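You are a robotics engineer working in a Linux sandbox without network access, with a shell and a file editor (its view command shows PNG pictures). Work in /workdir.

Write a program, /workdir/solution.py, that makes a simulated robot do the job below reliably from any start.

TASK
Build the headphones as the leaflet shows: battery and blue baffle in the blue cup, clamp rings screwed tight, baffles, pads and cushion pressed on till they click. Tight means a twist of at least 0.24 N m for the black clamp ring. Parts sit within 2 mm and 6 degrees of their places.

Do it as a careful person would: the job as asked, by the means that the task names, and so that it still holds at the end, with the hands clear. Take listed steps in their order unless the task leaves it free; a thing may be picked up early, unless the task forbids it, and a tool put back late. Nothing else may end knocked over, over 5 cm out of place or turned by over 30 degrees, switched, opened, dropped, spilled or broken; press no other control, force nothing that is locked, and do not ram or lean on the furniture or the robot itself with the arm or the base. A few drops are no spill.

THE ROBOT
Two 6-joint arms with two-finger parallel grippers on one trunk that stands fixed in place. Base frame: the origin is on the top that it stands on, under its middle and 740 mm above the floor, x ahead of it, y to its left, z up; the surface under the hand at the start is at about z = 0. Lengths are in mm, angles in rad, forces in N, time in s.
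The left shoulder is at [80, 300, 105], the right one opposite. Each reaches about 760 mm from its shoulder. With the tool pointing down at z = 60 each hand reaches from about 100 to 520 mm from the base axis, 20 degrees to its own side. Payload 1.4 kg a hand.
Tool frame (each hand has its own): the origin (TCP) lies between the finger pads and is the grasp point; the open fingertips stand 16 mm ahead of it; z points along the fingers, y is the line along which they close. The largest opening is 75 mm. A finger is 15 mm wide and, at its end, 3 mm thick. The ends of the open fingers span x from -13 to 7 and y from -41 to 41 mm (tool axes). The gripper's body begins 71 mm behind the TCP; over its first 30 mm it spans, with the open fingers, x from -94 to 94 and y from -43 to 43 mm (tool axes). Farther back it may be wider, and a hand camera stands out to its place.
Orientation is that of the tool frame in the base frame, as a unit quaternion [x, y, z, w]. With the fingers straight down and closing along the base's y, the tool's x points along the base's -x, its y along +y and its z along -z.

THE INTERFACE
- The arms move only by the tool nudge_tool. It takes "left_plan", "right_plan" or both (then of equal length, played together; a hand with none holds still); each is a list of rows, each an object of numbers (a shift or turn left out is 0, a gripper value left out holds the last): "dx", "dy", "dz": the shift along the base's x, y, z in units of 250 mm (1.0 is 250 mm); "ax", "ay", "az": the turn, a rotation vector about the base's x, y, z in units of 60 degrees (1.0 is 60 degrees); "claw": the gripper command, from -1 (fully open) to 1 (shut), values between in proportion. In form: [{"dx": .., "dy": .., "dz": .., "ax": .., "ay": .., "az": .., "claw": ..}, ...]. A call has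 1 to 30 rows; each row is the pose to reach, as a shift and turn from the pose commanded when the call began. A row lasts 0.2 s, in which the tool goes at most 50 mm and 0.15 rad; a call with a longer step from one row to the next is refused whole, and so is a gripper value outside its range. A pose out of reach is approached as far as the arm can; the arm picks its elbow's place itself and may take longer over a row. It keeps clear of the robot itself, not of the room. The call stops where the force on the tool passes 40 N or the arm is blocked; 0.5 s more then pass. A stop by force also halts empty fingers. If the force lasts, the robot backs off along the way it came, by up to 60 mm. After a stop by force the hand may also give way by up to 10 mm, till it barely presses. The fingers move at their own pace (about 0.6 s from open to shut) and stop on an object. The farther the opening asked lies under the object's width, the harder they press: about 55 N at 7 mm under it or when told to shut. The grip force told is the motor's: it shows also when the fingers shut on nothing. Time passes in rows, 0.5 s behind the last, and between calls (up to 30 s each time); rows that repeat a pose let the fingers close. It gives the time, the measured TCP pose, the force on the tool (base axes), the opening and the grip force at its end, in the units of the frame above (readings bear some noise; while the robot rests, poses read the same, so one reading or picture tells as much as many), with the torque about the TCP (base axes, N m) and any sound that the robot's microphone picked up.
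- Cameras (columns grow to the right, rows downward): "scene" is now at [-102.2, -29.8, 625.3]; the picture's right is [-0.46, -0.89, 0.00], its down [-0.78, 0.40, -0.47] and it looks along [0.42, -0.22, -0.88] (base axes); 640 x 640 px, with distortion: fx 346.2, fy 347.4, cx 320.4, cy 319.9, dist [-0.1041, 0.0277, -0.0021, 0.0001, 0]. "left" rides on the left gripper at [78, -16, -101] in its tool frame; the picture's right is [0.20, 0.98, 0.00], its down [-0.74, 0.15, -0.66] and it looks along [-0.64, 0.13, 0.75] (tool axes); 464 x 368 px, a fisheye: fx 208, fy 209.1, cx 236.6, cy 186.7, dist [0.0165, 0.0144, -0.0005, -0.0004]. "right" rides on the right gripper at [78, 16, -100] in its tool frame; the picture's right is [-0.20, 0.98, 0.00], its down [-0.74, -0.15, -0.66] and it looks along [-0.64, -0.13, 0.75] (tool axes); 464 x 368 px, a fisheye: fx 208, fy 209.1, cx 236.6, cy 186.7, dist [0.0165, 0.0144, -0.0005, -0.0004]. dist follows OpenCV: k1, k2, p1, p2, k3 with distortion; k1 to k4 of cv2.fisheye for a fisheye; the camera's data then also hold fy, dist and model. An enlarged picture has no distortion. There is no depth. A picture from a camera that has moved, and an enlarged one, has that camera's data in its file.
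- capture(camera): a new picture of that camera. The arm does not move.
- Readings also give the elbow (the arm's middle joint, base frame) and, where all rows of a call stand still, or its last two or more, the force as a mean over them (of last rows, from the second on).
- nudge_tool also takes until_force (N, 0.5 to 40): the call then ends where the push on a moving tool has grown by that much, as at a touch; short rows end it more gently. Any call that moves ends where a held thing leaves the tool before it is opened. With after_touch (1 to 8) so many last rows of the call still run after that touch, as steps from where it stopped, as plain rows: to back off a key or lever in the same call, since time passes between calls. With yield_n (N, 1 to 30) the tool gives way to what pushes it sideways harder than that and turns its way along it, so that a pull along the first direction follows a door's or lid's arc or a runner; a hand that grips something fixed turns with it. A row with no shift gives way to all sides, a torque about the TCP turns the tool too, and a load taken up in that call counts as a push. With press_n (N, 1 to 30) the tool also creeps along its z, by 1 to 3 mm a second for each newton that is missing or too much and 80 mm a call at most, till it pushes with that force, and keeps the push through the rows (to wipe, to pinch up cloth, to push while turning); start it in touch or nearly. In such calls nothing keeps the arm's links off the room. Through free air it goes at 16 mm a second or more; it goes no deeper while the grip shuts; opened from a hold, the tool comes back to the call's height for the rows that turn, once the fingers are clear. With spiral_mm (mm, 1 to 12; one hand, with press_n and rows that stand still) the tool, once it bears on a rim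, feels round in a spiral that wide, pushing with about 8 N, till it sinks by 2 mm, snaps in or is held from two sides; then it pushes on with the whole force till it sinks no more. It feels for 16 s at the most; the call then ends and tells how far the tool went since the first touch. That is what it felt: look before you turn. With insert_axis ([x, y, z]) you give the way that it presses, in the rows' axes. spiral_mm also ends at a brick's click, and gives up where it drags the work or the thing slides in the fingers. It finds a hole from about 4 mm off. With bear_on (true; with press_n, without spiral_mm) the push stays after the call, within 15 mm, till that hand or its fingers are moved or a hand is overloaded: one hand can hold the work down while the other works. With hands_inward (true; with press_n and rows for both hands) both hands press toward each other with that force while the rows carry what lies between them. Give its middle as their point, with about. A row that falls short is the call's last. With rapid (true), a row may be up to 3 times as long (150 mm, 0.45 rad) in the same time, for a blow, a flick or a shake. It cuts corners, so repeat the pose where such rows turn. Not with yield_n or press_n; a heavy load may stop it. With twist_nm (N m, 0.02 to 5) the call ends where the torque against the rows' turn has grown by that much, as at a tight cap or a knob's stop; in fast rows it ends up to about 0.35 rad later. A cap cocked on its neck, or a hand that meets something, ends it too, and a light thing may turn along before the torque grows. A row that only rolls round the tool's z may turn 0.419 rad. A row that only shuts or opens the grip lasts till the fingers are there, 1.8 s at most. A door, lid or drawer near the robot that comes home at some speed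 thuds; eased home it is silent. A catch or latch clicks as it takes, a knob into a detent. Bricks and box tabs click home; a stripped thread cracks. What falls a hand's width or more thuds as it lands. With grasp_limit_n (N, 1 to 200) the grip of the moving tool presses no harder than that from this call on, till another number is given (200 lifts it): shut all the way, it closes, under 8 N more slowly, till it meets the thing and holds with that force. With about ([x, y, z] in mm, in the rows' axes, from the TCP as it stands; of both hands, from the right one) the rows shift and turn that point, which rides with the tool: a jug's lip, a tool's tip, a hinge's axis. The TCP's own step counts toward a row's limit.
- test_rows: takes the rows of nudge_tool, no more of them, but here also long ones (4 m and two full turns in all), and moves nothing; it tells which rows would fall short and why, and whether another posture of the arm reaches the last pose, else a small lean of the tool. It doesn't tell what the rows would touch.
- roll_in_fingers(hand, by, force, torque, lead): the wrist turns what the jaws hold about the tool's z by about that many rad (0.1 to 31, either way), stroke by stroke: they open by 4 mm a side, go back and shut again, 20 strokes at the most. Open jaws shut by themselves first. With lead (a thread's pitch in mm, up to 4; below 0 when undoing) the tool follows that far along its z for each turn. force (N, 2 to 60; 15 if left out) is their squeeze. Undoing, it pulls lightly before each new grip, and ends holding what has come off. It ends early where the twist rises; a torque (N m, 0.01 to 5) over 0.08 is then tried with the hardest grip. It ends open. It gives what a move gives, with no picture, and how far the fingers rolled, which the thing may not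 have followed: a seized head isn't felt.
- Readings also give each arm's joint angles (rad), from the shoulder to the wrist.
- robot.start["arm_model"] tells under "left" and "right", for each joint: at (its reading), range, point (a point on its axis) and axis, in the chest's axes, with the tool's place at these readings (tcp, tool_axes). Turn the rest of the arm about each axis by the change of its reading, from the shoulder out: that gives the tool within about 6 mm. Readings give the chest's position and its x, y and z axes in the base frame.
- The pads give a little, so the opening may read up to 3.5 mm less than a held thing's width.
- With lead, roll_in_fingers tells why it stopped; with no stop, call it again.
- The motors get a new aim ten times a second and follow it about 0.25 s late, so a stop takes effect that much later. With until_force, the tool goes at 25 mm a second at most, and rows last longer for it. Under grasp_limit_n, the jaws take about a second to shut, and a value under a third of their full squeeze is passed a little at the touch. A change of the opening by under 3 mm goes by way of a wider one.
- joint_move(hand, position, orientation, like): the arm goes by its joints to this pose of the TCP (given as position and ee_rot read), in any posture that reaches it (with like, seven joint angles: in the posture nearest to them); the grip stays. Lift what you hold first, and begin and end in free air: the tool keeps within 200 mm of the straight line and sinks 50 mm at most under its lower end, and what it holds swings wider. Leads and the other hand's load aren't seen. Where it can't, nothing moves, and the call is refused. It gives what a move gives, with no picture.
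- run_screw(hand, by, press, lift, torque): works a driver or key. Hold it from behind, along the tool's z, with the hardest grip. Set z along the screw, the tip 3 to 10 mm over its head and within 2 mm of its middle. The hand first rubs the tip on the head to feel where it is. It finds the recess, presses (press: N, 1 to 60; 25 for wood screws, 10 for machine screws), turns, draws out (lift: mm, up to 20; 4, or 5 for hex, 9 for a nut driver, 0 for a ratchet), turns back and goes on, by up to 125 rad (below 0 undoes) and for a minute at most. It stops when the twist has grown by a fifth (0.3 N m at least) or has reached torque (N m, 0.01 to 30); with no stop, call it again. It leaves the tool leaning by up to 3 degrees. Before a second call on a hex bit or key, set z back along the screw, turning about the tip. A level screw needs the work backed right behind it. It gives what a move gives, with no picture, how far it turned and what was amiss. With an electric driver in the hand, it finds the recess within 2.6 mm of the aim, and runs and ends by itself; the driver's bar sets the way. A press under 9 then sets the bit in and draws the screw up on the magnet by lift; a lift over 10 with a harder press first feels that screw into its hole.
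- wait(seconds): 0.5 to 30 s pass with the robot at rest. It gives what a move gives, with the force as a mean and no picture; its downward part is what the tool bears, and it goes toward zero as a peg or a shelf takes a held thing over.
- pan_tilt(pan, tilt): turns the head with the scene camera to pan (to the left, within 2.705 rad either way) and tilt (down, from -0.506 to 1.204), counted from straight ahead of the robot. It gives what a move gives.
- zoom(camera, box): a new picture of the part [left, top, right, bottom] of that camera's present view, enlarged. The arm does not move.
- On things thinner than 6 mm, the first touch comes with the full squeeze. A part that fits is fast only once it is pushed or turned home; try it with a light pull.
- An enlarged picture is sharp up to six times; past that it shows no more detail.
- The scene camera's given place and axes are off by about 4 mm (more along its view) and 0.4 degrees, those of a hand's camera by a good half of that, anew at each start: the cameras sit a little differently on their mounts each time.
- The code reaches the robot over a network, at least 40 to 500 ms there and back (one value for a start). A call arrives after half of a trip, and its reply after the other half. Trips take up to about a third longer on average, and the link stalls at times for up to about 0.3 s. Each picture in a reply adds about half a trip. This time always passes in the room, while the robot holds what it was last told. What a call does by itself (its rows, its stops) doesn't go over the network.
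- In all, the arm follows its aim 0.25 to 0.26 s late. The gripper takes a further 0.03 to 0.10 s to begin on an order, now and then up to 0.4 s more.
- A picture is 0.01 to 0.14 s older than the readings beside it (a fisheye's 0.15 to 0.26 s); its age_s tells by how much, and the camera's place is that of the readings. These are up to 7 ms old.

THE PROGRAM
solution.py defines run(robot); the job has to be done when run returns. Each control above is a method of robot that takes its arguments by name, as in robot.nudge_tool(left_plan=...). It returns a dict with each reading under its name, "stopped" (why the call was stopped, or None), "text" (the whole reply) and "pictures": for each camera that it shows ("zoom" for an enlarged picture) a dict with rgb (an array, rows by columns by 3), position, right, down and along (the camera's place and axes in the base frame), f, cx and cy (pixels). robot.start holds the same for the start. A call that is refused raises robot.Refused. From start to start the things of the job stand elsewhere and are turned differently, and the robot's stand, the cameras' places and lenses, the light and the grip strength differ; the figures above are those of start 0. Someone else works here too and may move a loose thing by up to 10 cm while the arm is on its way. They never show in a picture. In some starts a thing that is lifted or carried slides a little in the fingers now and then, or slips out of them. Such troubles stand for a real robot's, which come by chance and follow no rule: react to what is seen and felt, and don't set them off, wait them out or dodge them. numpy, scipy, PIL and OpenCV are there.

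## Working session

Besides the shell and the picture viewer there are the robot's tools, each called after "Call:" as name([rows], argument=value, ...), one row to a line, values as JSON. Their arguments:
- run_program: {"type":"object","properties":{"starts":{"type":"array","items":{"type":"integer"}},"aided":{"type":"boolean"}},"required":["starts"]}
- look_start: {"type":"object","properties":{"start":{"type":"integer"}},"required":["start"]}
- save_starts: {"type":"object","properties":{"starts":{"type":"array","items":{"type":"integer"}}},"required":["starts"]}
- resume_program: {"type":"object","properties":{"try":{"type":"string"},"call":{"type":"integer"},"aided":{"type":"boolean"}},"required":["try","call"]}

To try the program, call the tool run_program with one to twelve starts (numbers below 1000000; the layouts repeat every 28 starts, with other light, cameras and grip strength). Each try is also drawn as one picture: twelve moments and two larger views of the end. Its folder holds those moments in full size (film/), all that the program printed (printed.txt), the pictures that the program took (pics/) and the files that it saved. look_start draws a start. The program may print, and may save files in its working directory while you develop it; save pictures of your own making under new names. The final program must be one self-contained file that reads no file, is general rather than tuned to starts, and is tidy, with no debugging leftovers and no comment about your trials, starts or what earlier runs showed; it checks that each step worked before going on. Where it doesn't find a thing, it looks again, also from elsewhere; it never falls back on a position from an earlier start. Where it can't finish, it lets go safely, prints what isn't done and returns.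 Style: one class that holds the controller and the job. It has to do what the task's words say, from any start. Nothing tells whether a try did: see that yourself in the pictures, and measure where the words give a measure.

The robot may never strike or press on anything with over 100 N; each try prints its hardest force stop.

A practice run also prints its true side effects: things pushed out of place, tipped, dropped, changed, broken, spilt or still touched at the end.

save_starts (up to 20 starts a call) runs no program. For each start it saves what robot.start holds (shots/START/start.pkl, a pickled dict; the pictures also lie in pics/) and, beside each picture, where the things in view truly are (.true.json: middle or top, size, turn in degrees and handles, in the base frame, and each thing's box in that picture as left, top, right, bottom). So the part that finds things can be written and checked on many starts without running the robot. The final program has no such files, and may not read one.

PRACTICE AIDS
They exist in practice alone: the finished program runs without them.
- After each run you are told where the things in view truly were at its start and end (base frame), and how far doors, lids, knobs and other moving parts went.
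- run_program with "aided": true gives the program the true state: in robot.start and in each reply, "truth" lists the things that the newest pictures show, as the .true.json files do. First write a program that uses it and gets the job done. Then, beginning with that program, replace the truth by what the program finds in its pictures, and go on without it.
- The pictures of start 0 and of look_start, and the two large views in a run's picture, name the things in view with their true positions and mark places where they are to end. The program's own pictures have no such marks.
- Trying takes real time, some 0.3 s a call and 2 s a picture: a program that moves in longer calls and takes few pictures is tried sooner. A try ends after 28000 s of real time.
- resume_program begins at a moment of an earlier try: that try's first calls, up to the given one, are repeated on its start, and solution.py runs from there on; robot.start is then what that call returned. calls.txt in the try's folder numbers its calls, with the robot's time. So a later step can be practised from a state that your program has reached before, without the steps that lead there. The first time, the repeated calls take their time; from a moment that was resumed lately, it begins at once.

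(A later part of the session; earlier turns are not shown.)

Call:
run_program(starts=[189,217,245,184,212,190,207,208,210,213,209,214], aided=true)

```text
start 189: the program ran to its end; ended at 1278 s after 727 calls; force stops 0; side effects: none; picture: runs/049_start189/film.png
truly, at the start (base frame, mm): pouch battery middle [228.0, 15.0, 17.0], turned -86.0 degrees; radio module middle [136.0, -364.0, 5.0], turned -129.0 degrees; felt disc middle [200.0, -49.0, 16.0], turned -65.0 degrees; gold driver middle [174.0, 66.0, 10.0], turned 75.0 degrees; steel grille middle [308.0, 153.0, 19.0], turned -90.0 degrees; felt disc middle [243.0, -485.0, 16.0], turned 119.0 degrees; gold driver middle [173.0, -518.0, 10.0], turned -67.0 degrees; steel grille middle [308.0, -423.0, 19.0], turned -90.0 degrees; blue baffle middle [90.0, -165.0, 6.0], turned 91.0 degrees; black clamp ring middle [199.0, 240.0, 20.0], turned -78.0 degrees; brown ear pad middle [408.0, 210.0, 27.0], turned 157.0 degrees; red baffle middle [318.0, -323.0, 18.0], turned -90.0 degrees; black clamp ring middle [560.0, -454.0, 8.0], turned -169.0 degrees; brown ear pad middle [438.0, -385.0, 27.0], turned 145.0 degrees; headband cushion middle [329.0, -554.0, 20.0], turned 96.0 degrees; headphone frame middle [358.0, -135.0, 28.0], turned -90.0 degrees
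truly, at the end (base frame, mm): gold driver middle [287.0, -69.0, 43.0], turned 52.0 degrees; steel grille middle [287.0, -70.0, 49.0], turned 108.0 degrees; gold driver middle [291.0, -202.0, 43.0], turned -26.0 degrees; steel grille middle [291.0, -202.0, 49.0], turned -74.0 degrees; blue baffle middle [287.0, -70.0, 40.0], turned 68.0 degrees; black clamp ring middle [287.0, -70.0, 47.0], turned -100.0 degrees; brown ear pad middle [287.0, -70.0, 53.0], turned 22.0 degrees; red baffle middle [291.0, -202.0, 40.0], turned -97.0 degrees; black clamp ring middle [291.0, -202.0, 47.0], turned -14.0 degrees; brown ear pad middle [291.0, -202.0, 53.0], turned 163.0 degrees; headband cushion middle [463.0, -131.0, 28.0], turned -89.0 degrees; headphone frame middle [359.0, -134.0, 28.0], turned -89.0 degrees
battery (blue): seated within 0.1 mm and 0 degrees
module (red): seated within 0.3 mm and 0 degrees
felt (red): seated within 0.6 mm and 0 degrees
felt (blue): seated within 1.0 mm and 0 degrees
Trying anew, as the blue baffle has slid in the fingers.
blue baffle (blue): clicked in
red baffle (red): clicked in
driver (red): seated within 0.4 mm and 0 degrees
driver (blue): seated within 0.4 mm and 0 degrees
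grille (blue): seated within 0.2 mm and 0 degrees
grille (red): seated within 0.9 mm and 0 degrees
ring (red): seated within 0.0 mm and 0 degrees
screw (red): tight, meets 0.35 N m
ring (blue): seated within 0.3 mm and 0 degrees
screw (blue): tight, meets 0.35 N m
pad (blue): clicked in
pad (red): clicked in
cushion (band): clicked in
The headphones are built.

start 217: the program ran to its end; ended at 1505 s after 750 calls; force stops 0; side effects: none; picture: runs/049_start217/film.png
truly, at the start (base frame, mm): pouch battery middle [228.0, 15.0, 17.0], turned -86.0 degrees; radio module middle [136.0, -364.0, 5.0], turned -129.0 degrees; felt disc middle [200.0, -49.0, 16.0], turned -65.0 degrees; gold driver middle [174.0, 66.0, 10.0], turned 75.0 degrees; steel grille middle [308.0, 153.0, 19.0], turned -90.0 degrees; felt disc middle [243.0, -485.0, 16.0], turned 119.0 degrees; gold driver middle [173.0, -518.0, 10.0], turned -67.0 degrees; steel grille middle [308.0, -423.0, 19.0], turned -90.0 degrees; blue baffle middle [90.0, -165.0, 6.0], turned 91.0 degrees; black clamp ring middle [199.0, 240.0, 20.0], turned -78.0 degrees; brown ear pad middle [408.0, 210.0, 27.0], turned 157.0 degrees; red baffle middle [318.0, -323.0, 18.0], turned -90.0 degrees; black clamp ring middle [560.0, -454.0, 8.0], turned -169.0 degrees; brown ear pad middle [438.0, -385.0, 27.0], turned 145.0 degrees; headband cushion middle [329.0, -554.0, 20.0], turned 96.0 degrees; headphone frame middle [358.0, -135.0, 28.0], turned -90.0 degrees
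truly, at the end (base frame, mm): gold driver middle [288.0, -70.0, 43.0], turned -38.0 degrees; steel grille middle [288.0, -70.0, 49.0], turned -75.0 degrees; gold driver middle [289.0, -203.0, 43.0], turned -65.0 degrees; steel grille middle [289.0, -202.0, 49.0], turned -115.0 degrees; blue baffle middle [288.0, -70.0, 40.0], turned 52.0 degrees; black clamp ring middle [288.0, -70.0, 47.0], turned -119.0 degrees; brown ear pad middle [288.0, -70.0, 53.0], turned 38.0 degrees; red baffle middle [289.0, -202.0, 40.0], turned -137.0 degrees; black clamp ring middle [289.0, -202.0, 47.0], turned -52.0 degrees; brown ear pad middle [289.0, -202.0, 53.0], turned -157.0 degrees; headband cushion middle [462.0, -135.0, 28.0], turned -89.0 degrees; headphone frame middle [358.0, -136.0, 28.0], turned -90.0 degrees; grey work board middle [350.0, -135.0, 16.0], turned -90.0 degrees
battery (blue): seated within 0.9 mm and 1 degrees
module (red): seated within 0.4 mm and 0 degrees
felt (red): seated within 0.3 mm and 0 degrees
felt (blue): seated within 0.7 mm and 0 degrees
Trying anew, as the blue baffle has slid in the fingers.
blue baffle (blue): clicked in
red baffle (red): clicked in
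driver (red): seated within 0.3 mm and 0 degrees
driver (blue): seated within 0.3 mm and 0 degrees
grille (blue): seated within 0.7 mm and 0 degrees
grille (red): seated within 0.1 mm and 0 degrees
ring (red): seated within 0.1 mm and 0 degrees
screw (red): tight, meets 0.35 N m
ring (blue): seated within 0.0 mm and 0 degrees
screw (blue): tight, meets 0.35 N m
pad (blue): clicked in
pad (red): clicked in
cushion (band): clicked in
The headphones are built.

start 245: the program ran to its end; ended at 1485 s after 780 calls; force stops 0; side effects: none; picture: runs/049_start245/film.png
truly, at the start (base frame, mm): pouch battery middle [228.0, 15.0, 17.0], turned -86.0 degrees; radio module middle [136.0, -364.0, 5.0], turned -129.0 degrees; felt disc middle [200.0, -49.0, 16.0], turned -65.0 degrees; gold driver middle [174.0, 66.0, 10.0], turned 75.0 degrees; steel grille middle [308.0, 153.0, 19.0], turned -90.0 degrees; felt disc middle [243.0, -485.0, 16.0], turned 119.0 degrees; gold driver middle [173.0, -518.0, 10.0], turned -67.0 degrees; steel grille middle [308.0, -423.0, 19.0], turned -90.0 degrees; blue baffle middle [90.0, -165.0, 6.0], turned 91.0 degrees; black clamp ring middle [199.0, 240.0, 20.0], turned -78.0 degrees; brown ear pad middle [408.0, 210.0, 27.0], turned 157.0 degrees; red baffle middle [318.0, -323.0, 18.0], turned -90.0 degrees; black clamp ring middle [560.0, -454.0, 8.0], turned -169.0 degrees; brown ear pad middle [438.0, -385.0, 27.0], turned 145.0 degrees; headband cushion middle [329.0, -554.0, 20.0], turned 96.0 degrees; headphone frame middle [358.0, -135.0, 28.0], turned -90.0 degrees
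truly, at the end (base frame, mm): gold driver middle [288.0, -70.0, 43.0], turned 39.0 degrees; steel grille middle [288.0, -70.0, 49.0], turned 81.0 degrees; gold driver middle [289.0, -202.0, 43.0], turned -36.0 degrees; steel grille middle [289.0, -203.0, 49.0], turned -84.0 degrees; blue baffle middle [288.0, -70.0, 40.0], turned 56.0 degrees; black clamp ring middle [288.0, -70.0, 47.0], turned -130.0 degrees; brown ear pad middle [288.0, -70.0, 53.0], turned 19.0 degrees; red baffle middle [288.0, -202.0, 40.0], turned -109.0 degrees; black clamp ring middle [288.0, -202.0, 47.0], turned -23.0 degrees; brown ear pad middle [288.0, -202.0, 53.0], turned -159.0 degrees; headband cushion middle [462.0, -135.0, 28.0], turned -90.0 degrees; headphone frame middle [358.0, -136.0, 28.0], turned -90.0 degrees; grey work board middle [350.0, -135.0, 16.0], turned -90.0 degrees
battery (blue): seated within 0.6 mm and 1 degrees
Trying anew, as no way for the arm to get there.
module (red): seated within 0.7 mm and 1 degrees
felt (red): seated within 0.7 mm and 0 degrees
felt (blue): seated within 0.9 mm and 0 degrees
Trying anew, as the blue baffle has slid in the fingers.
blue baffle (blue): clicked in
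red baffle (red): clicked in
driver (red): seated within 0.4 mm and 0 degrees
driver (blue): seated within 0.3 mm and 0 degrees
grille (blue): seated within 2.8 mm and 0 degrees
grille (red): seated within 0.2 mm and 0 degrees
ring (red): seated within 0.0 mm and 0 degrees
screw (red): tight, meets 0.35 N m
ring (blue): seated within 0.4 mm and 0 degrees
screw (blue): tight, meets 0.35 N m
pad (blue): clicked in
pad (red): clicked in
cushion (band): clicked in
The headphones are built.

start 184: the program ran to its end; ended at 1206 s after 719 calls; force stops 0; side effects: none; picture: runs/049_start184/film.png
truly, at the start (base frame, mm): pouch battery middle [228.0, 315.0, 17.0], turned -86.0 degrees; radio module middle [292.0, -232.0, 17.0], turned 46.0 degrees; felt disc middle [251.0, 560.0, 16.0], turned 90.0 degrees; steel grille middle [308.0, 453.0, 19.0], turned -90.0 degrees; felt disc middle [215.0, -207.0, 16.0], turned 74.0 degrees; gold driver middle [243.0, -32.0, 20.0], turned -127.0 degrees; steel grille middle [308.0, -123.0, 19.0], turned -90.0 degrees; blue baffle middle [147.0, 172.0, 6.0], turned 180.0 degrees; black clamp ring middle [498.0, 456.0, 20.0], turned -149.0 degrees; brown ear pad middle [368.0, 344.0, 27.0], turned 10.0 degrees; red baffle middle [138.0, -74.0, 6.0], turned -18.0 degrees; black clamp ring middle [357.0, -253.0, 15.0], turned -174.0 degrees; brown ear pad middle [434.0, -25.0, 27.0], turned -90.0 degrees; headband cushion middle [539.0, -225.0, 15.0], turned 93.0 degrees; headphone frame middle [358.0, 165.0, 28.0], turned -90.0 degrees; grey work board middle [350.0, 165.0, 16.0], turned -90.0 degrees
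truly, at the end (base frame, mm): gold driver middle [287.0, 231.0, 43.0], turned 93.0 degrees; steel grille middle [287.0, 231.0, 49.0], turned -178.0 degrees; gold driver middle [291.0, 98.0, 43.0], turned 121.0 degrees; steel grille middle [292.0, 98.0, 49.0], turned -102.0 degrees; black clamp ring middle [287.0, 230.0, 47.0], turned 96.0 degrees; brown ear pad middle [287.0, 230.0, 53.0], turned 13.0 degrees; black clamp ring middle [291.0, 98.0, 47.0], turned -155.0 degrees; brown ear pad middle [291.0, 98.0, 53.0], turned -59.0 degrees; headband cushion middle [463.0, 170.0, 28.0], turned -88.0 degrees; headphone frame middle [359.0, 167.0, 28.0], turned -88.0 degrees
battery (blue): seated within 0.1 mm and 0 degrees
module (red): seated within 1.1 mm and 1 degrees
felt (red): seated within 0.1 mm and 0 degrees
felt (blue): seated within 0.6 mm and 0 degrees
blue baffle (blue): clicked in
red baffle (red): clicked in
driver (red): seated within 0.4 mm and 0 degrees
driver (blue): seated within 0.2 mm and 0 degrees
grille (blue): seated within 0.9 mm and 0 degrees
grille (red): seated within 0.6 mm and 0 degrees
ring (red): seated within 0.1 mm and 0 degrees
screw (red): tight, meets 0.35 N m
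ring (blue): seated within 0.1 mm and 0 degrees
screw (blue): tight, meets 0.35 N m
pad (blue): clicked in
pad (red): clicked in
cushion (band): clicked in
The headphones are built.

start 212: the program ran to its end; ended at 1415 s after 793 calls; force stops 0; side effects: none; picture: runs/049_start212/film.png
truly, at the start (base frame, mm): pouch battery middle [228.0, 315.0, 17.0], turned -86.0 degrees; radio module middle [292.0, -232.0, 17.0], turned 46.0 degrees; felt disc middle [251.0, 560.0, 16.0], turned 90.0 degrees; steel grille middle [308.0, 453.0, 19.0], turned -90.0 degrees; felt disc middle [215.0, -207.0, 16.0], turned 74.0 degrees; gold driver middle [243.0, -32.0, 20.0], turned -127.0 degrees; steel grille middle [308.0, -123.0, 19.0], turned -90.0 degrees; blue baffle middle [147.0, 172.0, 6.0], turned 180.0 degrees; black clamp ring middle [498.0, 456.0, 20.0], turned -149.0 degrees; brown ear pad middle [368.0, 344.0, 27.0], turned 10.0 degrees; red baffle middle [138.0, -74.0, 6.0], turned -18.0 degrees; black clamp ring middle [357.0, -253.0, 15.0], turned -174.0 degrees; brown ear pad middle [434.0, -25.0, 27.0], turned -90.0 degrees; headband cushion middle [539.0, -225.0, 15.0], turned 93.0 degrees; headphone frame middle [358.0, 165.0, 28.0], turned -90.0 degrees; grey work board middle [350.0, 165.0, 16.0], turned -90.0 degrees
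truly, at the end (base frame, mm): gold driver middle [287.0, 231.0, 43.0], turned 63.0 degrees; steel grille middle [286.0, 231.0, 49.0], turned 150.0 degrees; gold driver middle [292.0, 99.0, 43.0], turned -161.0 degrees; steel grille middle [292.0, 98.0, 49.0], turned -65.0 degrees; black clamp ring middle [287.0, 230.0, 47.0], turned 68.0 degrees; brown ear pad middle [287.0, 230.0, 53.0], turned 8.0 degrees; black clamp ring middle [292.0, 98.0, 47.0], turned -176.0 degrees; brown ear pad middle [292.0, 98.0, 53.0], turned -76.0 degrees; headband cushion middle [463.0, 171.0, 28.0], turned -88.0 degrees; headphone frame middle [359.0, 167.0, 28.0], turned -88.0 degrees
battery (blue): seated within 0.4 mm and 0 degrees
Trying anew, as the module does not go into its place.
module (red): seated within 0.5 mm and 0 degrees
felt (red): seated within 0.4 mm and 0 degrees
felt (blue): seated within 0.7 mm and 0 degrees
blue baffle (blue): clicked in
red baffle (red): clicked in
driver (red): seated within 0.4 mm and 0 degrees
driver (blue): seated within 0.5 mm and 0 degrees
grille (blue): seated within 0.2 mm and 0 degrees
grille (red): seated within 3.4 mm and 1 degrees
ring (red): seated within 0.4 mm and 0 degrees
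screw (red): tight, meets 0.35 N m
ring (blue): seated within 0.1 mm and 0 degrees
screw (blue): tight, meets 0.35 N m
pad (blue): clicked in
pad (red): clicked in
Trying anew, as the cushion has slid in the fingers.
cushion (band): clicked in
The headphones are built.

start 190: the program ran to its end; ended at 1284 s after 691 calls; force stops 0; side effects: none; picture: runs/049_start190/film.png
truly, at the start (base frame, mm): pouch battery middle [228.0, 215.0, 17.0], turned -86.0 degrees; radio module middle [177.0, 201.0, 11.0], turned -80.0 degrees; felt disc middle [389.0, 431.0, 16.0], turned 74.0 degrees; steel grille middle [308.0, 353.0, 19.0], turned -90.0 degrees; felt disc middle [94.0, -51.0, 4.0], turned 176.0 degrees; gold driver middle [327.0, -141.0, 20.0], turned -38.0 degrees; steel grille middle [308.0, -223.0, 19.0], turned -90.0 degrees; blue baffle middle [156.0, 73.0, 12.0], turned 3.0 degrees; black clamp ring middle [292.0, 275.0, 20.0], turned -161.0 degrees; brown ear pad middle [414.0, 261.0, 27.0], turned -122.0 degrees; red baffle middle [255.0, -323.0, 18.0], turned -170.0 degrees; black clamp ring middle [486.0, -315.0, 20.0], turned 159.0 degrees; brown ear pad middle [451.0, -124.0, 27.0], turned 73.0 degrees; headband cushion middle [368.0, -326.0, 28.0], turned -40.0 degrees; headphone frame middle [358.0, 65.0, 28.0], turned -90.0 degrees; grey work board middle [350.0, 65.0, 16.0], turned -90.0 degrees
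truly, at the end (base frame, mm): black clamp ring middle [286.0, 130.0, 47.0], turned 127.0 degrees; brown ear pad middle [286.0, 130.0, 53.0], turned -165.0 degrees; black clamp ring middle [289.0, -2.0, 47.0], turned 103.0 degrees; brown ear pad middle [289.0, -2.0, 53.0], turned 90.0 degrees; headband cushion middle [462.0, 67.0, 28.0], turned -89.0 degrees; headphone frame middle [358.0, 65.0, 28.0], turned -89.0 degrees
battery (blue): seated within 0.6 mm and 0 degrees
module (red): seated within 0.1 mm and 0 degrees
felt (red): seated within 0.8 mm and 0 degrees
felt (blue): seated within 0.3 mm and 0 degrees
blue baffle (blue): clicked in
red baffle (red): clicked in
driver (red): seated within 0.4 mm and 0 degrees
driver (blue): seated within 0.8 mm and 0 degrees
grille (blue): seated within 0.8 mm and 0 degrees
grille (red): seated within 0.6 mm and 0 degrees
ring (red): seated within 0.1 mm and 0 degrees
screw (red): tight, meets 0.35 N m
ring (blue): seated within 0.0 mm and 0 degrees
screw (blue): tight, meets 0.35 N m
pad (blue): clicked in
pad (red): clicked in
cushion (band): clicked in
The headphones are built.

start 207: the program ran to its end; ended at 1345 s after 770 calls; force stops 0; side effects: none; picture: runs/049_start207/film.png
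truly, at the start (base frame, mm): pouch battery middle [228.0, -85.0, 17.0], turned -86.0 degrees; radio module middle [422.0, -529.0, 17.0], turned -116.0 degrees; felt disc middle [181.0, -322.0, 12.0], turned -71.0 degrees; gold driver middle [132.0, -171.0, 8.0], turned -10.0 degrees; steel grille middle [308.0, 53.0, 19.0], turned -90.0 degrees; felt disc middle [232.0, -461.0, 16.0], turned -90.0 degrees; gold driver middle [228.0, -607.0, 20.0], turned 5.0 degrees; steel grille middle [308.0, -523.0, 19.0], turned -90.0 degrees; blue baffle middle [264.0, 160.0, 18.0], turned -9.0 degrees; black clamp ring middle [182.0, 48.0, 17.0], turned -93.0 degrees; brown ear pad middle [457.0, -31.0, 27.0], turned 5.0 degrees; red baffle middle [345.0, -429.0, 18.0], turned -154.0 degrees; black clamp ring middle [149.0, -532.0, 8.0], turned 41.0 degrees; brown ear pad middle [365.0, -648.0, 24.0], turned -1.0 degrees; headband cushion middle [540.0, -599.0, 17.0], turned 9.0 degrees; headphone frame middle [358.0, -235.0, 28.0], turned -90.0 degrees
truly, at the end (base frame, mm): radio module middle [287.0, -303.0, 20.0], turned -91.0 degrees; felt disc middle [288.0, -172.0, 28.0], turned -85.0 degrees; gold driver middle [288.0, -171.0, 43.0], turned -51.0 degrees; steel grille middle [287.0, -171.0, 49.0], turned -72.0 degrees; felt disc middle [287.0, -303.0, 28.0], turned -29.0 degrees; gold driver middle [287.0, -303.0, 43.0], turned -31.0 degrees; steel grille middle [287.0, -303.0, 49.0], turned -142.0 degrees; blue baffle middle [288.0, -171.0, 40.0], turned -137.0 degrees; black clamp ring middle [288.0, -171.0, 47.0], turned -54.0 degrees; brown ear pad middle [288.0, -171.0, 53.0], turned -85.0 degrees; red baffle middle [287.0, -303.0, 40.0], turned 133.0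 degrees; black clamp ring middle [287.0, -303.0, 47.0], turned -18.0 degrees; brown ear pad middle [287.0, -303.0, 53.0], turned -3.0 degrees; headband cushion middle [462.0, -238.0, 28.0], turned -91.0 degrees; headphone frame middle [357.0, -237.0, 28.0], turned -90.0 degrees; grey work board middle [350.0, -235.0, 16.0], turned -90.0 degrees
battery (blue): seated within 0.1 mm and 0 degrees
module (red): seated within 0.4 mm and 0 degrees
felt (red): seated within 0.8 mm and 0 degrees
Trying anew, as no sure grip on the felt.
felt (blue): seated within 1.0 mm and 0 degrees
blue baffle (blue): clicked in
red baffle (red): clicked in
driver (red): seated within 0.5 mm and 0 degrees
driver (blue): seated within 0.2 mm and 0 degrees
grille (blue): seated within 0.4 mm and 0 degrees
grille (red): seated within 0.8 mm and 1 degrees
ring (red): seated within 0.2 mm and 0 degrees
screw (red): tight, meets 0.35 N m
ring (blue): seated within 0.1 mm and 0 degrees
screw (blue): tight, meets 0.35 N m
pad (blue): clicked in
pad (red): clicked in
Trying anew, as the cushion has moved.
cushion (band): clicked in
The headphones are built.

start 208: the program ran to its end; ended at 1306 s after 720 calls; force stops 0; side effects: none; picture: runs/049_start208/film.png
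truly, at the start (base frame, mm): pouch battery middle [228.0, 215.0, 17.0], turned -86.0 degrees; radio module middle [406.0, -126.0, 17.0], turned 91.0 degrees; felt disc middle [191.0, 68.0, 16.0], turned 160.0 degrees; gold driver middle [173.0, 179.0, 10.0], turned -79.0 degrees; steel grille middle [308.0, 353.0, 19.0], turned -90.0 degrees; felt disc middle [235.0, -341.0, 13.0], turned -72.0 degrees; gold driver middle [484.0, -194.0, 20.0], turned -121.0 degrees; steel grille middle [308.0, -223.0, 19.0], turned -90.0 degrees; blue baffle middle [273.0, 470.0, 16.0], turned -53.0 degrees; black clamp ring middle [439.0, 402.0, 20.0], turned 85.0 degrees; brown ear pad middle [434.0, 255.0, 27.0], turned -90.0 degrees; red baffle middle [388.0, -328.0, 18.0], turned 74.0 degrees; black clamp ring middle [318.0, -103.0, 20.0], turned -86.0 degrees; brown ear pad middle [135.0, -133.0, 15.0], turned -60.0 degrees; headband cushion middle [553.0, -212.0, 16.0], turned 98.0 degrees; headphone frame middle [358.0, 65.0, 28.0], turned -90.0 degrees
truly, at the end (base frame, mm): steel grille middle [287.0, 130.0, 49.0], turned 161.0 degrees; black clamp ring middle [287.0, 130.0, 47.0], turned -63.0 degrees; brown ear pad middle [287.0, 130.0, 53.0], turned -89.0 degrees; black clamp ring middle [291.0, -2.0, 47.0], turned -128.0 degrees; brown ear pad middle [291.0, -2.0, 53.0], turned -162.0 degrees; headband cushion middle [463.0, 70.0, 28.0], turned -88.0 degrees; headphone frame middle [359.0, 66.0, 28.0], turned -88.0 degrees
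battery (blue): seated within 0.6 mm and 0 degrees
module (red): seated within 0.3 mm and 0 degrees
felt (red): seated within 0.6 mm and 0 degrees
felt (blue): seated within 0.7 mm and 0 degrees
blue baffle (blue): clicked in
red baffle (red): clicked in
driver (red): seated within 0.2 mm and 0 degrees
driver (blue): seated within 0.6 mm and 0 degrees
grille (blue): seated within 0.3 mm and 0 degrees
grille (red): seated within 1.2 mm and 0 degrees
ring (red): seated within 0.1 mm and 0 degrees
screw (red): tight, meets 0.35 N m
ring (blue): seated within 0.3 mm and 0 degrees
screw (blue): tight, meets 0.35 N m
pad (blue): clicked in
pad (red): clicked in
cushion (band): clicked in
The headphones are built.

start 210: the program ran to its end; ended at 1278 s after 725 calls; force stops 0; side effects: none; picture: runs/049_start210/film.png
truly, at the start (base frame, mm): pouch battery middle [228.0, 215.0, 17.0], turned -86.0 degrees; radio module middle [188.0, -102.0, 16.0], turned -36.0 degrees; gold driver middle [412.0, 457.0, 20.0], turned -13.0 degrees; steel grille middle [308.0, 353.0, 19.0], turned -90.0 degrees; felt disc middle [210.0, -337.0, 15.0], turned 13.0 degrees; gold driver middle [152.0, 56.0, 8.0], turned 76.0 degrees; steel grille middle [308.0, -223.0, 19.0], turned -90.0 degrees; blue baffle middle [95.0, 161.0, 6.0], turned -179.0 degrees; black clamp ring middle [450.0, 369.0, 20.0], turned -21.0 degrees; brown ear pad middle [407.0, 263.0, 27.0], turned 17.0 degrees; red baffle middle [318.0, -123.0, 18.0], turned -90.0 degrees; black clamp ring middle [320.0, -287.0, 20.0], turned 175.0 degrees; brown ear pad middle [571.0, -273.0, 15.0], turned -39.0 degrees; headband cushion middle [375.0, -352.0, 21.0], turned 124.0 degrees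; headphone frame middle [358.0, 65.0, 28.0], turned -90.0 degrees; grey work board middle [350.0, 65.0, 16.0], turned -90.0 degrees
truly, at the end (base frame, mm): gold driver middle [287.0, 130.0, 43.0], turned -65.0 degrees; steel grille middle [287.0, 130.0, 49.0], turned -161.0 degrees; steel grille middle [292.0, -3.0, 49.0], turned -173.0 degrees; blue baffle middle [287.0, 130.0, 40.0], turned 117.0 degrees; black clamp ring middle [287.0, 130.0, 47.0], turned -58.0 degrees; brown ear pad middle [287.0, 130.0, 53.0], turned -11.0 degrees; red baffle middle [292.0, -2.0, 40.0], turned 179.0 degrees; black clamp ring middle [292.0, -2.0, 47.0], turned 130.0 degrees; brown ear pad middle [292.0, -2.0, 53.0], turned 25.0 degrees; headband cushion middle [463.0, 71.0, 28.0], turned -88.0 degrees; headphone frame middle [359.0, 67.0, 28.0], turned -88.0 degrees; grey work board middle [350.0, 65.0, 16.0], turned -90.0 degrees
Trying anew, as the battery is not where it was.
battery (blue): seated within 0.6 mm and 0 degrees
module (red): seated within 1.3 mm and 1 degrees
felt (red): seated within 0.8 mm and 0 degrees
felt (blue): seated within 0.6 mm and 0 degrees
blue baffle (blue): clicked in
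red baffle (red): clicked in
driver (red): seated within 0.5 mm and 0 degrees
driver (blue): seated within 0.4 mm and 0 degrees
grille (blue): seated within 0.2 mm and 0 degrees
grille (red): seated within 1.2 mm and 0 degrees
ring (red): seated within 0.0 mm and 0 degrees
screw (red): tight, meets 0.35 N m
ring (blue): seated within 0.1 mm and 0 degrees
screw (blue): tight, meets 0.35 N m
pad (blue): clicked in
pad (red): clicked in
cushion (band): clicked in
The headphones are built.

start 213: the program ran to its end; ended at 1247 s after 723 calls; force stops 0; side effects: none; picture: runs/049_start213/film.png
truly, at the start (base frame, mm): pouch battery middle [178.0, -135.0, 17.0], turned -86.0 degrees; felt disc middle [420.0, 15.0, 16.0], turned -25.0 degrees; gold driver middle [369.0, 84.0, 20.0], turned -179.0 degrees; steel grille middle [258.0, 3.0, 19.0], turned -90.0 degrees; felt disc middle [146.0, -662.0, 16.0], turned -123.0 degrees; gold driver middle [108.0, -459.0, 8.0], turned 2.0 degrees; steel grille middle [258.0, -573.0, 19.0], turned -90.0 degrees; blue baffle middle [271.0, -83.0, 18.0], turned 71.0 degrees; black clamp ring middle [239.0, 102.0, 20.0], turned 46.0 degrees; brown ear pad middle [387.0, -78.0, 27.0], turned 92.0 degrees; red baffle middle [48.0, -566.0, 6.0], turned 15.0 degrees; black clamp ring middle [356.0, -449.0, 20.0], turned 19.0 degrees; brown ear pad middle [282.0, -698.0, 24.0], turned -57.0 degrees; headband cushion middle [480.0, -553.0, 20.0], turned 13.0 degrees; grey work board middle [300.0, -285.0, 16.0], turned -90.0 degrees; headphone frame middle [308.0, -285.0, 28.0], turned -90.0 degrees
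truly, at the end (base frame, mm): pouch battery middle [236.0, -221.0, 20.0], turned -90.0 degrees; radio module middle [237.0, -353.0, 20.0], turned 90.0 degrees; felt disc middle [237.0, -354.0, 28.0], turned -138.0 degrees; gold driver middle [237.0, -353.0, 43.0], turned -72.0 degrees; steel grille middle [236.0, -353.0, 49.0], turned -136.0 degrees; blue baffle middle [236.0, -221.0, 40.0], turned -29.0 degrees; brown ear pad middle [236.0, -221.0, 53.0], turned 91.0 degrees; red baffle middle [237.0, -353.0, 40.0], turned 6.0 degrees; black clamp ring middle [237.0, -353.0, 47.0], turned -97.0 degrees; brown ear pad middle [237.0, -353.0, 53.0], turned 105.0 degrees; headband cushion middle [411.0, -286.0, 28.0], turned -90.0 degrees; headphone frame middle [307.0, -287.0, 28.0], turned -90.0 degrees; grey work board middle [300.0, -285.0, 16.0], turned -90.0 degrees
battery (blue): seated within 1.0 mm and 0 degrees
module (red): seated within 0.3 mm and 0 degrees
felt (red): seated within 1.2 mm and 0 degrees
felt (blue): seated within 0.5 mm and 0 degrees
blue baffle (blue): clicked in
red baffle (red): clicked in
driver (red): seated within 0.2 mm and 0 degrees
Trying anew, as the driver has moved.
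driver (blue): seated within 0.1 mm and 0 degrees
grille (blue): seated within 0.7 mm and 0 degrees
grille (red): seated within 1.0 mm and 0 degrees
ring (red): seated within 0.3 mm and 0 degrees
screw (red): tight, meets 0.35 N m
ring (blue): seated within 0.1 mm and 0 degrees
screw (blue): tight, meets 0.35 N m
Trying anew, as the pad is not where it was.
pad (blue): clicked in
pad (red): clicked in
cushion (band): clicked in
The headphones are built.

start 209: the program ran to its end; ended at 1118 s after 563 calls; force stops 0; side effects: none; picture: runs/049_start209/film.png
truly, at the start (base frame, mm): pouch battery middle [228.0, 215.0, 17.0], turned -86.0 degrees; radio module middle [140.0, 129.0, 5.0], turned -147.0 degrees; felt disc middle [419.0, 453.0, 16.0], turned 153.0 degrees; steel grille middle [308.0, 353.0, 19.0], turned -90.0 degrees; felt disc middle [276.0, -128.0, 16.0], turned 148.0 degrees; gold driver middle [168.0, 32.0, 8.0], turned -15.0 degrees; steel grille middle [308.0, -223.0, 19.0], turned -90.0 degrees; blue baffle middle [318.0, 253.0, 18.0], turned -90.0 degrees; black clamp ring middle [158.0, 208.0, 8.0], turned 53.0 degrees; brown ear pad middle [434.0, 255.0, 27.0], turned -90.0 degrees; red baffle middle [596.0, -258.0, 6.0], turned -63.0 degrees; black clamp ring middle [174.0, -131.0, 15.0], turned 45.0 degrees; brown ear pad middle [434.0, -125.0, 27.0], turned -90.0 degrees; headband cushion middle [441.0, -294.0, 28.0], turned -100.0 degrees; headphone frame middle [358.0, 65.0, 28.0], turned -90.0 degrees; grey work board middle [350.0, 65.0, 16.0], turned -90.0 degrees
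truly, at the end (base frame, mm): gold driver middle [288.0, 131.0, 43.0], turned -82.0 degrees; steel grille middle [288.0, 130.0, 49.0], turned -150.0 degrees; gold driver middle [288.0, -1.0, 43.0], turned 22.0 degrees; steel grille middle [288.0, -2.0, 49.0], turned -104.0 degrees; blue baffle middle [288.0, 131.0, 40.0], turned -90.0 degrees; black clamp ring middle [158.0, 208.0, 8.0], turned 53.0 degrees; brown ear pad middle [434.0, 255.0, 27.0], turned -90.0 degrees; red baffle middle [288.0, -1.0, 40.0], turned -18.0 degrees; black clamp ring middle [174.0, -131.0, 15.0], turned 45.0 degrees; brown ear pad middle [434.0, -125.0, 27.0], turned -90.0 degrees; headband cushion middle [441.0, -294.0, 28.0], turned -100.0 degrees; headphone frame middle [358.0, 65.0, 28.0], turned -90.0 degrees; grey work board middle [350.0, 65.0, 16.0], turned -90.0 degrees
battery (blue): seated within 0.9 mm and 0 degrees
Trying anew, as the module is not where it was.
module (red): seated within 0.6 mm and 2 degrees
felt (red): seated within 0.6 mm and 0 degrees
felt (blue): seated within 0.9 mm and 0 degrees
blue baffle (blue): clicked in
red baffle (red): clicked in
Trying anew, as the driver has moved.
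driver (red): seated within 0.5 mm and 0 degrees
driver (blue): seated within 0.2 mm and 0 degrees
grille (blue): seated within 0.8 mm and 0 degrees
grille (red): seated within 0.8 mm and 0 degrees
Trying anew, as no sure grip on the ring.
Trying anew, as no sure grip on the ring.
Trying anew, as no sure grip on the ring.
Trying anew, as no sure grip on the ring.
Trying anew, as no sure grip on the ring.
Trying anew, as no sure grip on the ring.

start 214: the program ran to its end; ended at 1795 s after 920 calls; force stops 0; side effects: hp cushion is still touched; hp felt0 does not stay where it was left; hp grille0 does not stay where it was left; hp baffle0 does not stay where it was left; hp ring0 does not stay where it was left; hp pad0 does not stay where it was left; picture: runs/049_start214/film.png
truly, at the start (base frame, mm): pouch battery middle [228.0, -85.0, 17.0], turned -86.0 degrees; radio module middle [116.0, -111.0, 5.0], turned 56.0 degrees; felt disc middle [178.0, -229.0, 12.0], turned -105.0 degrees; gold driver middle [276.0, 149.0, 20.0], turned 146.0 degrees; steel grille middle [308.0, 53.0, 19.0], turned -90.0 degrees; felt disc middle [436.0, -515.0, 16.0], turned 24.0 degrees; gold driver middle [134.0, -491.0, 8.0], turned 161.0 degrees; steel grille middle [308.0, -523.0, 19.0], turned -90.0 degrees; blue baffle middle [138.0, -9.0, 6.0], turned 54.0 degrees; black clamp ring middle [360.0, 147.0, 20.0], turned 139.0 degrees; brown ear pad middle [434.0, -45.0, 27.0], turned -90.0 degrees; red baffle middle [238.0, -634.0, 18.0], turned 163.0 degrees; black clamp ring middle [437.0, -607.0, 20.0], turned 82.0 degrees; brown ear pad middle [427.0, -412.0, 27.0], turned -1.0 degrees; headband cushion middle [499.0, -598.0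, 28.0], turned 94.0 degrees; headphone frame middle [358.0, -235.0, 28.0], turned -90.0 degrees
truly, at the end (base frame, mm): gold driver middle [291.0, -174.0, 55.0], turned 104.0 degrees; steel grille middle [291.0, -175.0, 61.0], turned -84.0 degrees; gold driver middle [306.0, -306.0, 57.0], turned -139.0 degrees; steel grille middle [305.0, -305.0, 63.0], turned -73.0 degrees; blue baffle middle [291.0, -175.0, 51.0], turned 18.0 degrees; black clamp ring middle [291.0, -174.0, 58.0], turned -4.0 degrees; brown ear pad middle [291.0, -174.0, 65.0], turned -27.0 degrees; red baffle middle [307.0, -306.0, 53.0], turned -159.0 degrees; black clamp ring middle [306.0, -306.0, 60.0], turned 121.0 degrees; brown ear pad middle [306.0, -305.0, 67.0], turned 34.0 degrees; headband cushion middle [473.0, -229.0, 52.0], turned -91.0 degrees; grey work board middle [350.0, -235.0, 16.0], turned -90.0 degrees; headphone frame middle [369.0, -232.0, 44.0], turned -83.0 degrees; headphone leaflet middle [654.0, -242.0, 133.0], turned -90.0 degrees
battery (blue): seated within 0.4 mm and 0 degrees
module (red): seated within 0.4 mm and 0 degrees
felt (red): seated within 0.7 mm and 0 degrees
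felt (blue): seated within 0.8 mm and 0 degrees
blue baffle (blue): clicked in
red baffle (red): clicked in
driver (red): seated within 0.3 mm and 0 degrees
driver (blue): seated within 0.3 mm and 0 degrees
grille (blue): seated within 1.2 mm and 0 degrees
grille (red): seated within 0.4 mm and 0 degrees
ring (red): seated within 0.1 mm and 0 degrees
screw (red): tight, meets 0.35 N m
ring (blue): seated within 0.1 mm and 0 degrees
screw (blue): tight, meets 0.35 N m
pad (blue): clicked in
pad (red): clicked in
Trying anew, as the cushion is not where it was.
Trying anew, as the cushion is not where it was.
Trying anew, as the cushion does not go into its place.
Trying anew, as the place of the cushion is not to be made out.
Trying anew, as the place of the cushion is not to be made out.
Trying anew, as the place of the cushion is not to be made out.
```

```bash
cd /workdir && cat dev/st; cat dev/lab.py | head -150; dev/st 049_start209 'ring red' | cut -c1-220 | head -120
```

```text
#!/bin/bash
# st RUN_START 'step pattern' [lines] [width]
awk -v p="STEP.*$2" '/STEP/{f=($0~p)} f' /workdir/runs/$1*/log.txt | grep -v "${V:- fix . .* True}" | sed 's/\.0,/,/g; s/\.0)/)/g; s/\.0]/]/g; s/  */ /g; s/\. / /g; s/\[ /[/g; s/hand would fall short//' | cut -c1-${4:-170} | head -${3:-40}
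from core import *
import time,traceback
NAMES={'battery':'battery','module':'module','felt':'felt','blue baffle':'blue baffle','red baffle':'red baffle','driver':'driver','grille':'grille','clamp':'ring','ear pad':'pad','cushion':'cushion'}
D6=np.array([1,1,1,57.3,57.3,57.3])
def kind_of(t): return next((n for k,n in NAMES.items() if k in t['name']),None)
def true_pose(t):
    n=kind_of(t); return pose(t['centre'])@yaw(np.radians(t['yaw'])+(pi/2 if n=='cushion' else 0))@pose(-KINDS[n].middle)
class Base(HeadphoneBuilder):
    def __init__(s,robot):
        s.start_log(robot); super().__init__(robot)
    def start_log(s,robot):
        s.log=[]; s.views=[]; s.truth=robot.start.get('truth'); s.n=int(os.getcwd().split('start')[-1].split('_')[0]); s.f=open('log.txt','w'); s.tag=''
    def p(s,*a): print('[%d %.0f]'%(len(s.log),s.readings['time_s']),*a,file=s.f,flush=True)
    def call(s,c,**k):
        r=super().call(c,**k)
        if r.get('truth'): s.truth=r['truth']
        s.log.append(dict(c=c,k=k,r={a:b for a,b in r.items() if a!='pictures'},q=[a.q for a in s.arms],aim=[a.aim for a in s.arms]))
        known=('taken','time_s','left_','right_','chest','head','text','pictures','truth','stopped')
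        ex={a:b for a,b in r.items() if not a.startswith(known) and 'joints allow' not in a and 'times; it has' not in a}
        if c!='test_rows' and (ex or r.get('stopped')): s.p('  !',c,r.get('stopped'),ex)
        if c=='test_rows' and 'fall short' in r['text']: s.p('  ! test',r['text'][:160])
        return r
    def picture(s,camera,view,point=None,radius=None):
        v=super().picture(camera,view,point,radius); v.i=len(s.log); v.raw=v.lens['rgb']; s.last_view=v; fn=sys._getframe(2).f_code.co_name
        arm=[a for a in s.arms if a.name==camera]
        s.views.append(dict(i=v.i,cam=camera,pose=v.pose,lens={k:x for k,x in v.lens.items() if k!='rgb'},tag=s.tag,fn=fn,point=point,qs=[a.q for a in s.arms],error=s.error,truth=s.truth,**(dict(q=arm[0].q,tool=s.tool(arm[0]),mount=arm[0].mount,opening=arm[0].opening,held=arm[0].held) if arm else {})))
        return v
    def show(s,v,items,tag=''): cv2.imwrite('v%03d_%s.jpg'%(v.i,tag),drawv(v,items,1,v.rgb.shape[0]!=640)[...,::-1],[1,88])
    def save(s): pickle.dump(dict(log=s.log,views=s.views,board=s.board,error=s.error,doubt=s.doubt,chains=[a.chain for a in s.arms]),open('data.pkl','wb'))

def loadrun(name):
    d='/workdir/runs/'+name; D=Record(**pickle.load(open(d+'/data.pkl','rb'))); D.dir=d; D.n=int(name.split('start')[-1].split('_')[0]); return D
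def getv(D,m):
    f=sorted(glob.glob(D.dir+'/pics/*.png'),key=lambda f:int(os.path.basename(f).split('_')[0]))[-len(D.views):][[x['i'] for x in D.views].index(m['i'])]; raw=cv2.imread(f)[...,::-1].copy()
    v=Record(**m); v.raw=raw; v.lens=dict(v.lens,rgb=raw); v.rgb=cv2.GaussianBlur(raw.astype(np.float32),(0,0),.7); v.blockers=[]; v.softened={}
    if 'tool' in m: v.blockers=[lambda p:hand_distance(carry(inv(m['tool']),p),m['opening'])-.6]
    return v

STATE=('error','doubt','arms','board','leaflet','loose','models','steps','clicked','shunned')
class Lab(Base):
    """the real program with logging, pictures and checkpoints"""
    stop_at=None; patience=5
    @classmethod
    def make(cls,robot):
        if robot.start['time_s']<1: return cls(robot)
        b=cls.__new__(cls); b.start_log(robot); b.robot=robot
        fs=glob.glob('/workdir/runs/*_start%d/ck/*.pkl'%b.n); f=min(fs,key=lambda f:(round(abs(float(os.path.basename(f)[:-4])-robot.start['time_s']),1),-os.path.getmtime(f)))
        st=pickle.load(open(f,'rb')); robot.start.setdefault('pictures',{})['scene']=st.pop('scene'); b.__dict__.update(st); b.read(robot.start); b.p('resumed',f,b.steps[:1]); b.resumed=True
        if 'leaflet' not in st: b.leaflet=b.board@LEAFLET_AT
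        for p in b.loose: p.kind=KINDS[p.name]
        return b
    def ck(s):
        os.makedirs('ck',exist_ok=True); st={k:getattr(s,k) for k in STATE}; st['scene']={'position':s.robot.start['pictures']['scene']['position']}
        pickle.dump(st,open('ck/%.1f.pkl'%s.readings['time_s'],'wb'))
    def attempt(s,action,*a):
        if action.__name__=='prepare' and getattr(s,'resumed',0): return
        if s.stop_at is not None and len(STEPS)-len(s.steps)>=s.stop_at and a: raise Setback('stop_at')
        if a: s.call('wait',seconds=.5); s.ck()
        s.p('STEP',action.__name__,*a,'cpu %.0f'%time.process_time()); s.tag=str(a[0] if a else '')
        n=[0]
        def act(*a):
            try: return action(*a)
            except TROUBLES as e:
                if not isinstance(e,Setback): s.p('BUG',traceback.format_exc()[-900:])
                s.p('SETBACK',e,[f.name for f in traceback.extract_tb(e.__traceback__)][2:-1]); n[0]+=1
                if n[0]>=s.patience: raise KeyError('patience')
                raise
        return super().attempt(act,*a)
    def near(s,name,p,r=60): return [(t['centre'],t['tilt']) for t in s.truth or [] if kind_of(t)==name and norm(np.array(t['centre'][:2])-p[:2])<r]
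    def fit_frame(s,v,g): r=super().fit_frame(v,g); s.p('frame',r[0][:2,3],'%.2f %.2f'%(np.degrees(np.arctan2(r[0][1,0],r[0][0,0])),r[1])); return r
    def survey(s,w):
        n=len(s.views); super().survey(w); s.p('survey',len(s.views)-n,'views; missing',{k:s.missing(k) for k in KINDS if s.missing(k)},[(p.name,round(float(p.merit),2)) for p in s.loose if p.merit<1.4])
    def find_fingers(s,arm): m=arm.mount; r=super().find_fingers(arm); s.p('fingers',arm.name,r,change(m,arm.mount)[:3],'%.2f'%arm.fingers); return r
    def fix(s,arm,v,*a):
        place=min(PLACES,key=lambda p:norm((s.place_pose(p)-s.tool(arm))[:2,3])); wide=v.lens.get('model')=='fisheye'
        T=inv(s.place_pose(place))@s.tool(arm); r=super().fix(arm,v,*a); d=change(T,inv(s.place_pose(place))@s.tool(arm))*D6
        s.p(' fix','W' if wide else 'c',place,r,'%.2f %d'%(LAST[0].score,LAST[0].count),d[:3].round(1),'%.1f'%norm(d[3:]),'F',(s.error[30:]*[1,1,57.3]).round(1))
        s.views[-1].update(fixed=v.pose,frame=s.frame_pose(),left=len(s.steps))
        if wide or not arm.part: s.show(v,[(frame_shape(s.models),s.frame_pose())],'fix')
        return r
    def see(s,arm,part):
        P=part.pose; n=len(s.views); s.first=None
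        try: r=super().see(arm,part); s.p(' see',part.name,arm.name,'%.2f'%LAST[0].score,(change(P,r)*D6).round(1),'tilt %.0f'%np.degrees(tilt(r)),'dz %.1f'%(r-s.rest(part.kind,r))[2,3]); s.views[-1].update(name=part.name,found=r,guess=P); s.show(s.last_view,[(part.kind.model,r)],'see'); return r
        except Setback: s.p(' see FAILED',part.name,middle(part),s.near(part.name,middle(part),150)); raise
    def approach(s,part,goal):
        o,seen,stop=r=super().approach(part,goal); s.p(' option',o.arm.name,'cost %.1f pick %.1f pitch %.2f'%(o.cost,o.pick,tilt(o.hold@pose(turn=(pi,0,0)))),'at',middle(part).round(),'stop',None if stop is None else stop[:3,3].round()); return r
    def lift(s,a):
        H=a.held; part=a.part; super().lift(a); s.p(' held %.2f'%LAST[0].score,(change(H,a.held)*D6).round(1),a.opening); s.views[-1].update(name=part.name,found=s.tool(a)@a.held); s.show(s.last_view,[(part.kind.model,s.tool(a)@a.held)],'held')
    def check_hold(s,arm,v):
        H=arm.held
        try: super().check_hold(arm,v)
        finally:
            s.hold_score=LAST[0].score
            if arm.held is not H: s.p(' SLID',(change(H,arm.held)*D6).round(1))
    def sight(s,arm,place,share):
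        try: T=super().sight(arm,place,share); s.p(' off %.2f'%s.hold_score,(change(T@arm.held,s.tool(arm)@arm.held)*D6).round(1)); return T
        finally: v=s.last_view; v.blockers=v.blockers[:1]; s.show(v,[(arm.part.kind.model,s.tool(arm)@arm.held)],'sight')
    def examine(s,arm,part,place,share):
        r=super().examine(arm,part,place,share); K=part.kind; S=aligned(K,s.place_pose(place)@K.seat,part.pose)
        s.p('EXAMINE',part.name,r,'%.2f'%LAST[0].score,(change(S,part.pose)*D6).round(1),s.near(part.name,S[:3,3])); s.show(s.last_view,[(K.model,part.pose)],'exam'); return r
    def grip_ring(s,arm,place,share):
        r=super().grip_ring(arm,place,share); s.p(' ring',arm.name,arm.opening,[(t['name'][:6],t['centre'],t['yaw']) for t in s.truth or [] if ('clamp' in t['name'] or 'baffle' in t['name']) and norm(np.array(t['centre'][:2])-s.place_pose(place)[:2,3])<30]); return r
    def follow(s,arm,path,*a,**k):
        q=arm.q; r=super().follow(arm,path,*a,**k)
        if 'twist_nm' in k: s.p(' stroke',k['twist_nm'],r,'dq6 %.2f'%(arm.q[5]-q[5]),s.readings[arm.name+'_torque'],s.readings[arm.name+'_force'])
        return r
import core
LAST=[None]; _fit=core.fit
def _logged(*a,**k): LAST[0]=_fit(*a,**k); return LAST[0]
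core.fit=_logged
def lab_run(robot,stop_at=None,cls=Lab):
    b=cls.make(robot); b.stop_at=stop_at
    try: b.build()
    except Exception: b.p(traceback.format_exc()[-1200:])
    finally:
        b.p('END cpu %.0f'%time.process_time(),b.steps[:1]); b.save(); robot.pan_tilt(pan=2.5,tilt=-.5)
[455 822] STEP assemble ring red cpu 124
[459 833] see ring right 0.49 [-0.8 0.6 1.7 -0.2 -14.9 -0.3] tilt 32 dz -4.5
[462 841] see ring right 0.58 [-1.2 0.5 -4 -0.3 15.6 -0.1] tilt 17 dz 2.6
[465 851] see ring right 0.55 [1.6 -1.1 2.2 -0.5 -16 -0.2] tilt 33 dz -4.6
[468 860] see ring right 0.59 [-1.8 1.2 -4.7 0.5 16.2 0.2] tilt 17 dz 2.1
[468 860] SETBACK no sure grip on the ring ['approach']
[475 875] see ring right 0.59 [1.8 -1.3 1.8 -1.2 -16.5 -0.4] tilt 33 dz -5.1
[478 884] see ring right 0.60 [-1.7 1.8 -4.7 1.2 16.4 0.4] tilt 17 dz 2.3
[481 894] see ring right 0.57 [1.7 -1.5 2.4 -0.5 -16.2 -0.2] tilt 33 dz -4.4
[484 903] see ring right 0.58 [-2 0.9 -4.7 0.6 16.3 0.2] tilt 16 dz 2.2
[484 903] SETBACK no sure grip on the ring ['approach']
[491 916] see ring right 0.57 [2 -0.7 2.1 0.5 -16.4 0.1] tilt 33 dz -4.8
[494 926] see ring right 0.57 [-1.7 1.2 -4.8 -0.6 16.3 -0.1] tilt 17 dz 2.1
[497 937] see ring right 0.57 [1.5 -1.3 2.2 -0.7 -16.2 -0.2] tilt 33 dz -4.6
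[500 945] see ring right 0.58 [-1.7 1.3 -4.6 0.7 16.3 0.2] tilt 17 dz 2.3
[500 945] SETBACK no sure grip on the ring ['approach']
[507 957] see ring right 0.55 [1.7 -1 2 -0.2 -15.9 -0.1] tilt 32 dz -4.7
[510 967] see ring right 0.56 [-1.6 1 -4.5 1.1 15.2 0.6] tilt 17 dz 1.9
[513 976] see ring right 0.52 [1.7 -0.9 1.8 -0.7 -15.5 -0.5] tilt 33 dz -4.7
[516 985] see ring right 0.57 [-1.6 1 -4.7 -0 16.2 0.1] tilt 17 dz 2.2
[516 985] SETBACK no sure grip on the ring ['approach']
[523 1000] see ring right 0.54 [1.4 -0.8 2.3 -0.3 -16.2 -0.2] tilt 33 dz -4.5
[526 1008] see ring right 0.58 [-1.4 0.3 -4.7 0.2 16.3 0.1] tilt 16 dz 2.2
[529 1018] see ring right 0.57 [1.4 -0.7 2.3 -0 -16.4 -0 ] tilt 33 dz -4.6
[532 1026] see ring right 0.56 [-1.4 1.2 -4.9 -0.1 16.2 -0 ] tilt 17 dz 1.9
[532 1026] SETBACK no sure grip on the ring ['approach']
[539 1041] see ring right 0.57 [1.5 -1.2 1.9 -0.9 -16.1 -0.3] tilt 33 dz -4.9
[542 1049] see ring right 0.58 [-2 1.1 -4.4 0.9 16.3 0.3] tilt 16 dz 2.5
[545 1058] see ring right 0.54 [1.8 -0.8 2.5 0.2 -16.3 0 ] tilt 33 dz -4.3
[548 1068] see ring right 0.55 [-1.2 0.9 -4.5 -0.1 13.3 0 ] tilt 19 dz 1.0
[548 1068] SETBACK no sure grip on the ring ['approach']
[555 1083] see ring right 0.47 [1.4 -1 0.4 -1.2 -12.1 -0.5] tilt 32 dz -4.8
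[558 1091] see ring right 0.55 [-1.4 0.9 -4.4 1.2 12.1 0.5] tilt 19 dz 0.8
[562 1101] see FAILED ring [168.21 -127.8 16.01] [([174, -131, 15], 17)]
[562 1101] SETBACK the ring is not where it was ['approach', 'approach', 'see']
[562 1101] 1, in see
 try: r=super().see(arm,part); s.p(' see',part.name,arm.name,'%.2f'%LAST[0].score,(change(P,r)*D6).round(1),'tilt %.0f'%np.degrees(tilt(r)),'dz %.1f'%(r-s.rest(part.kind,
 ~~~~~~~~~~~^^^^^^^^^^
 File "solution.py", line 1296, in see
 raise Setback(f'the {part.name} is not where it was')
```

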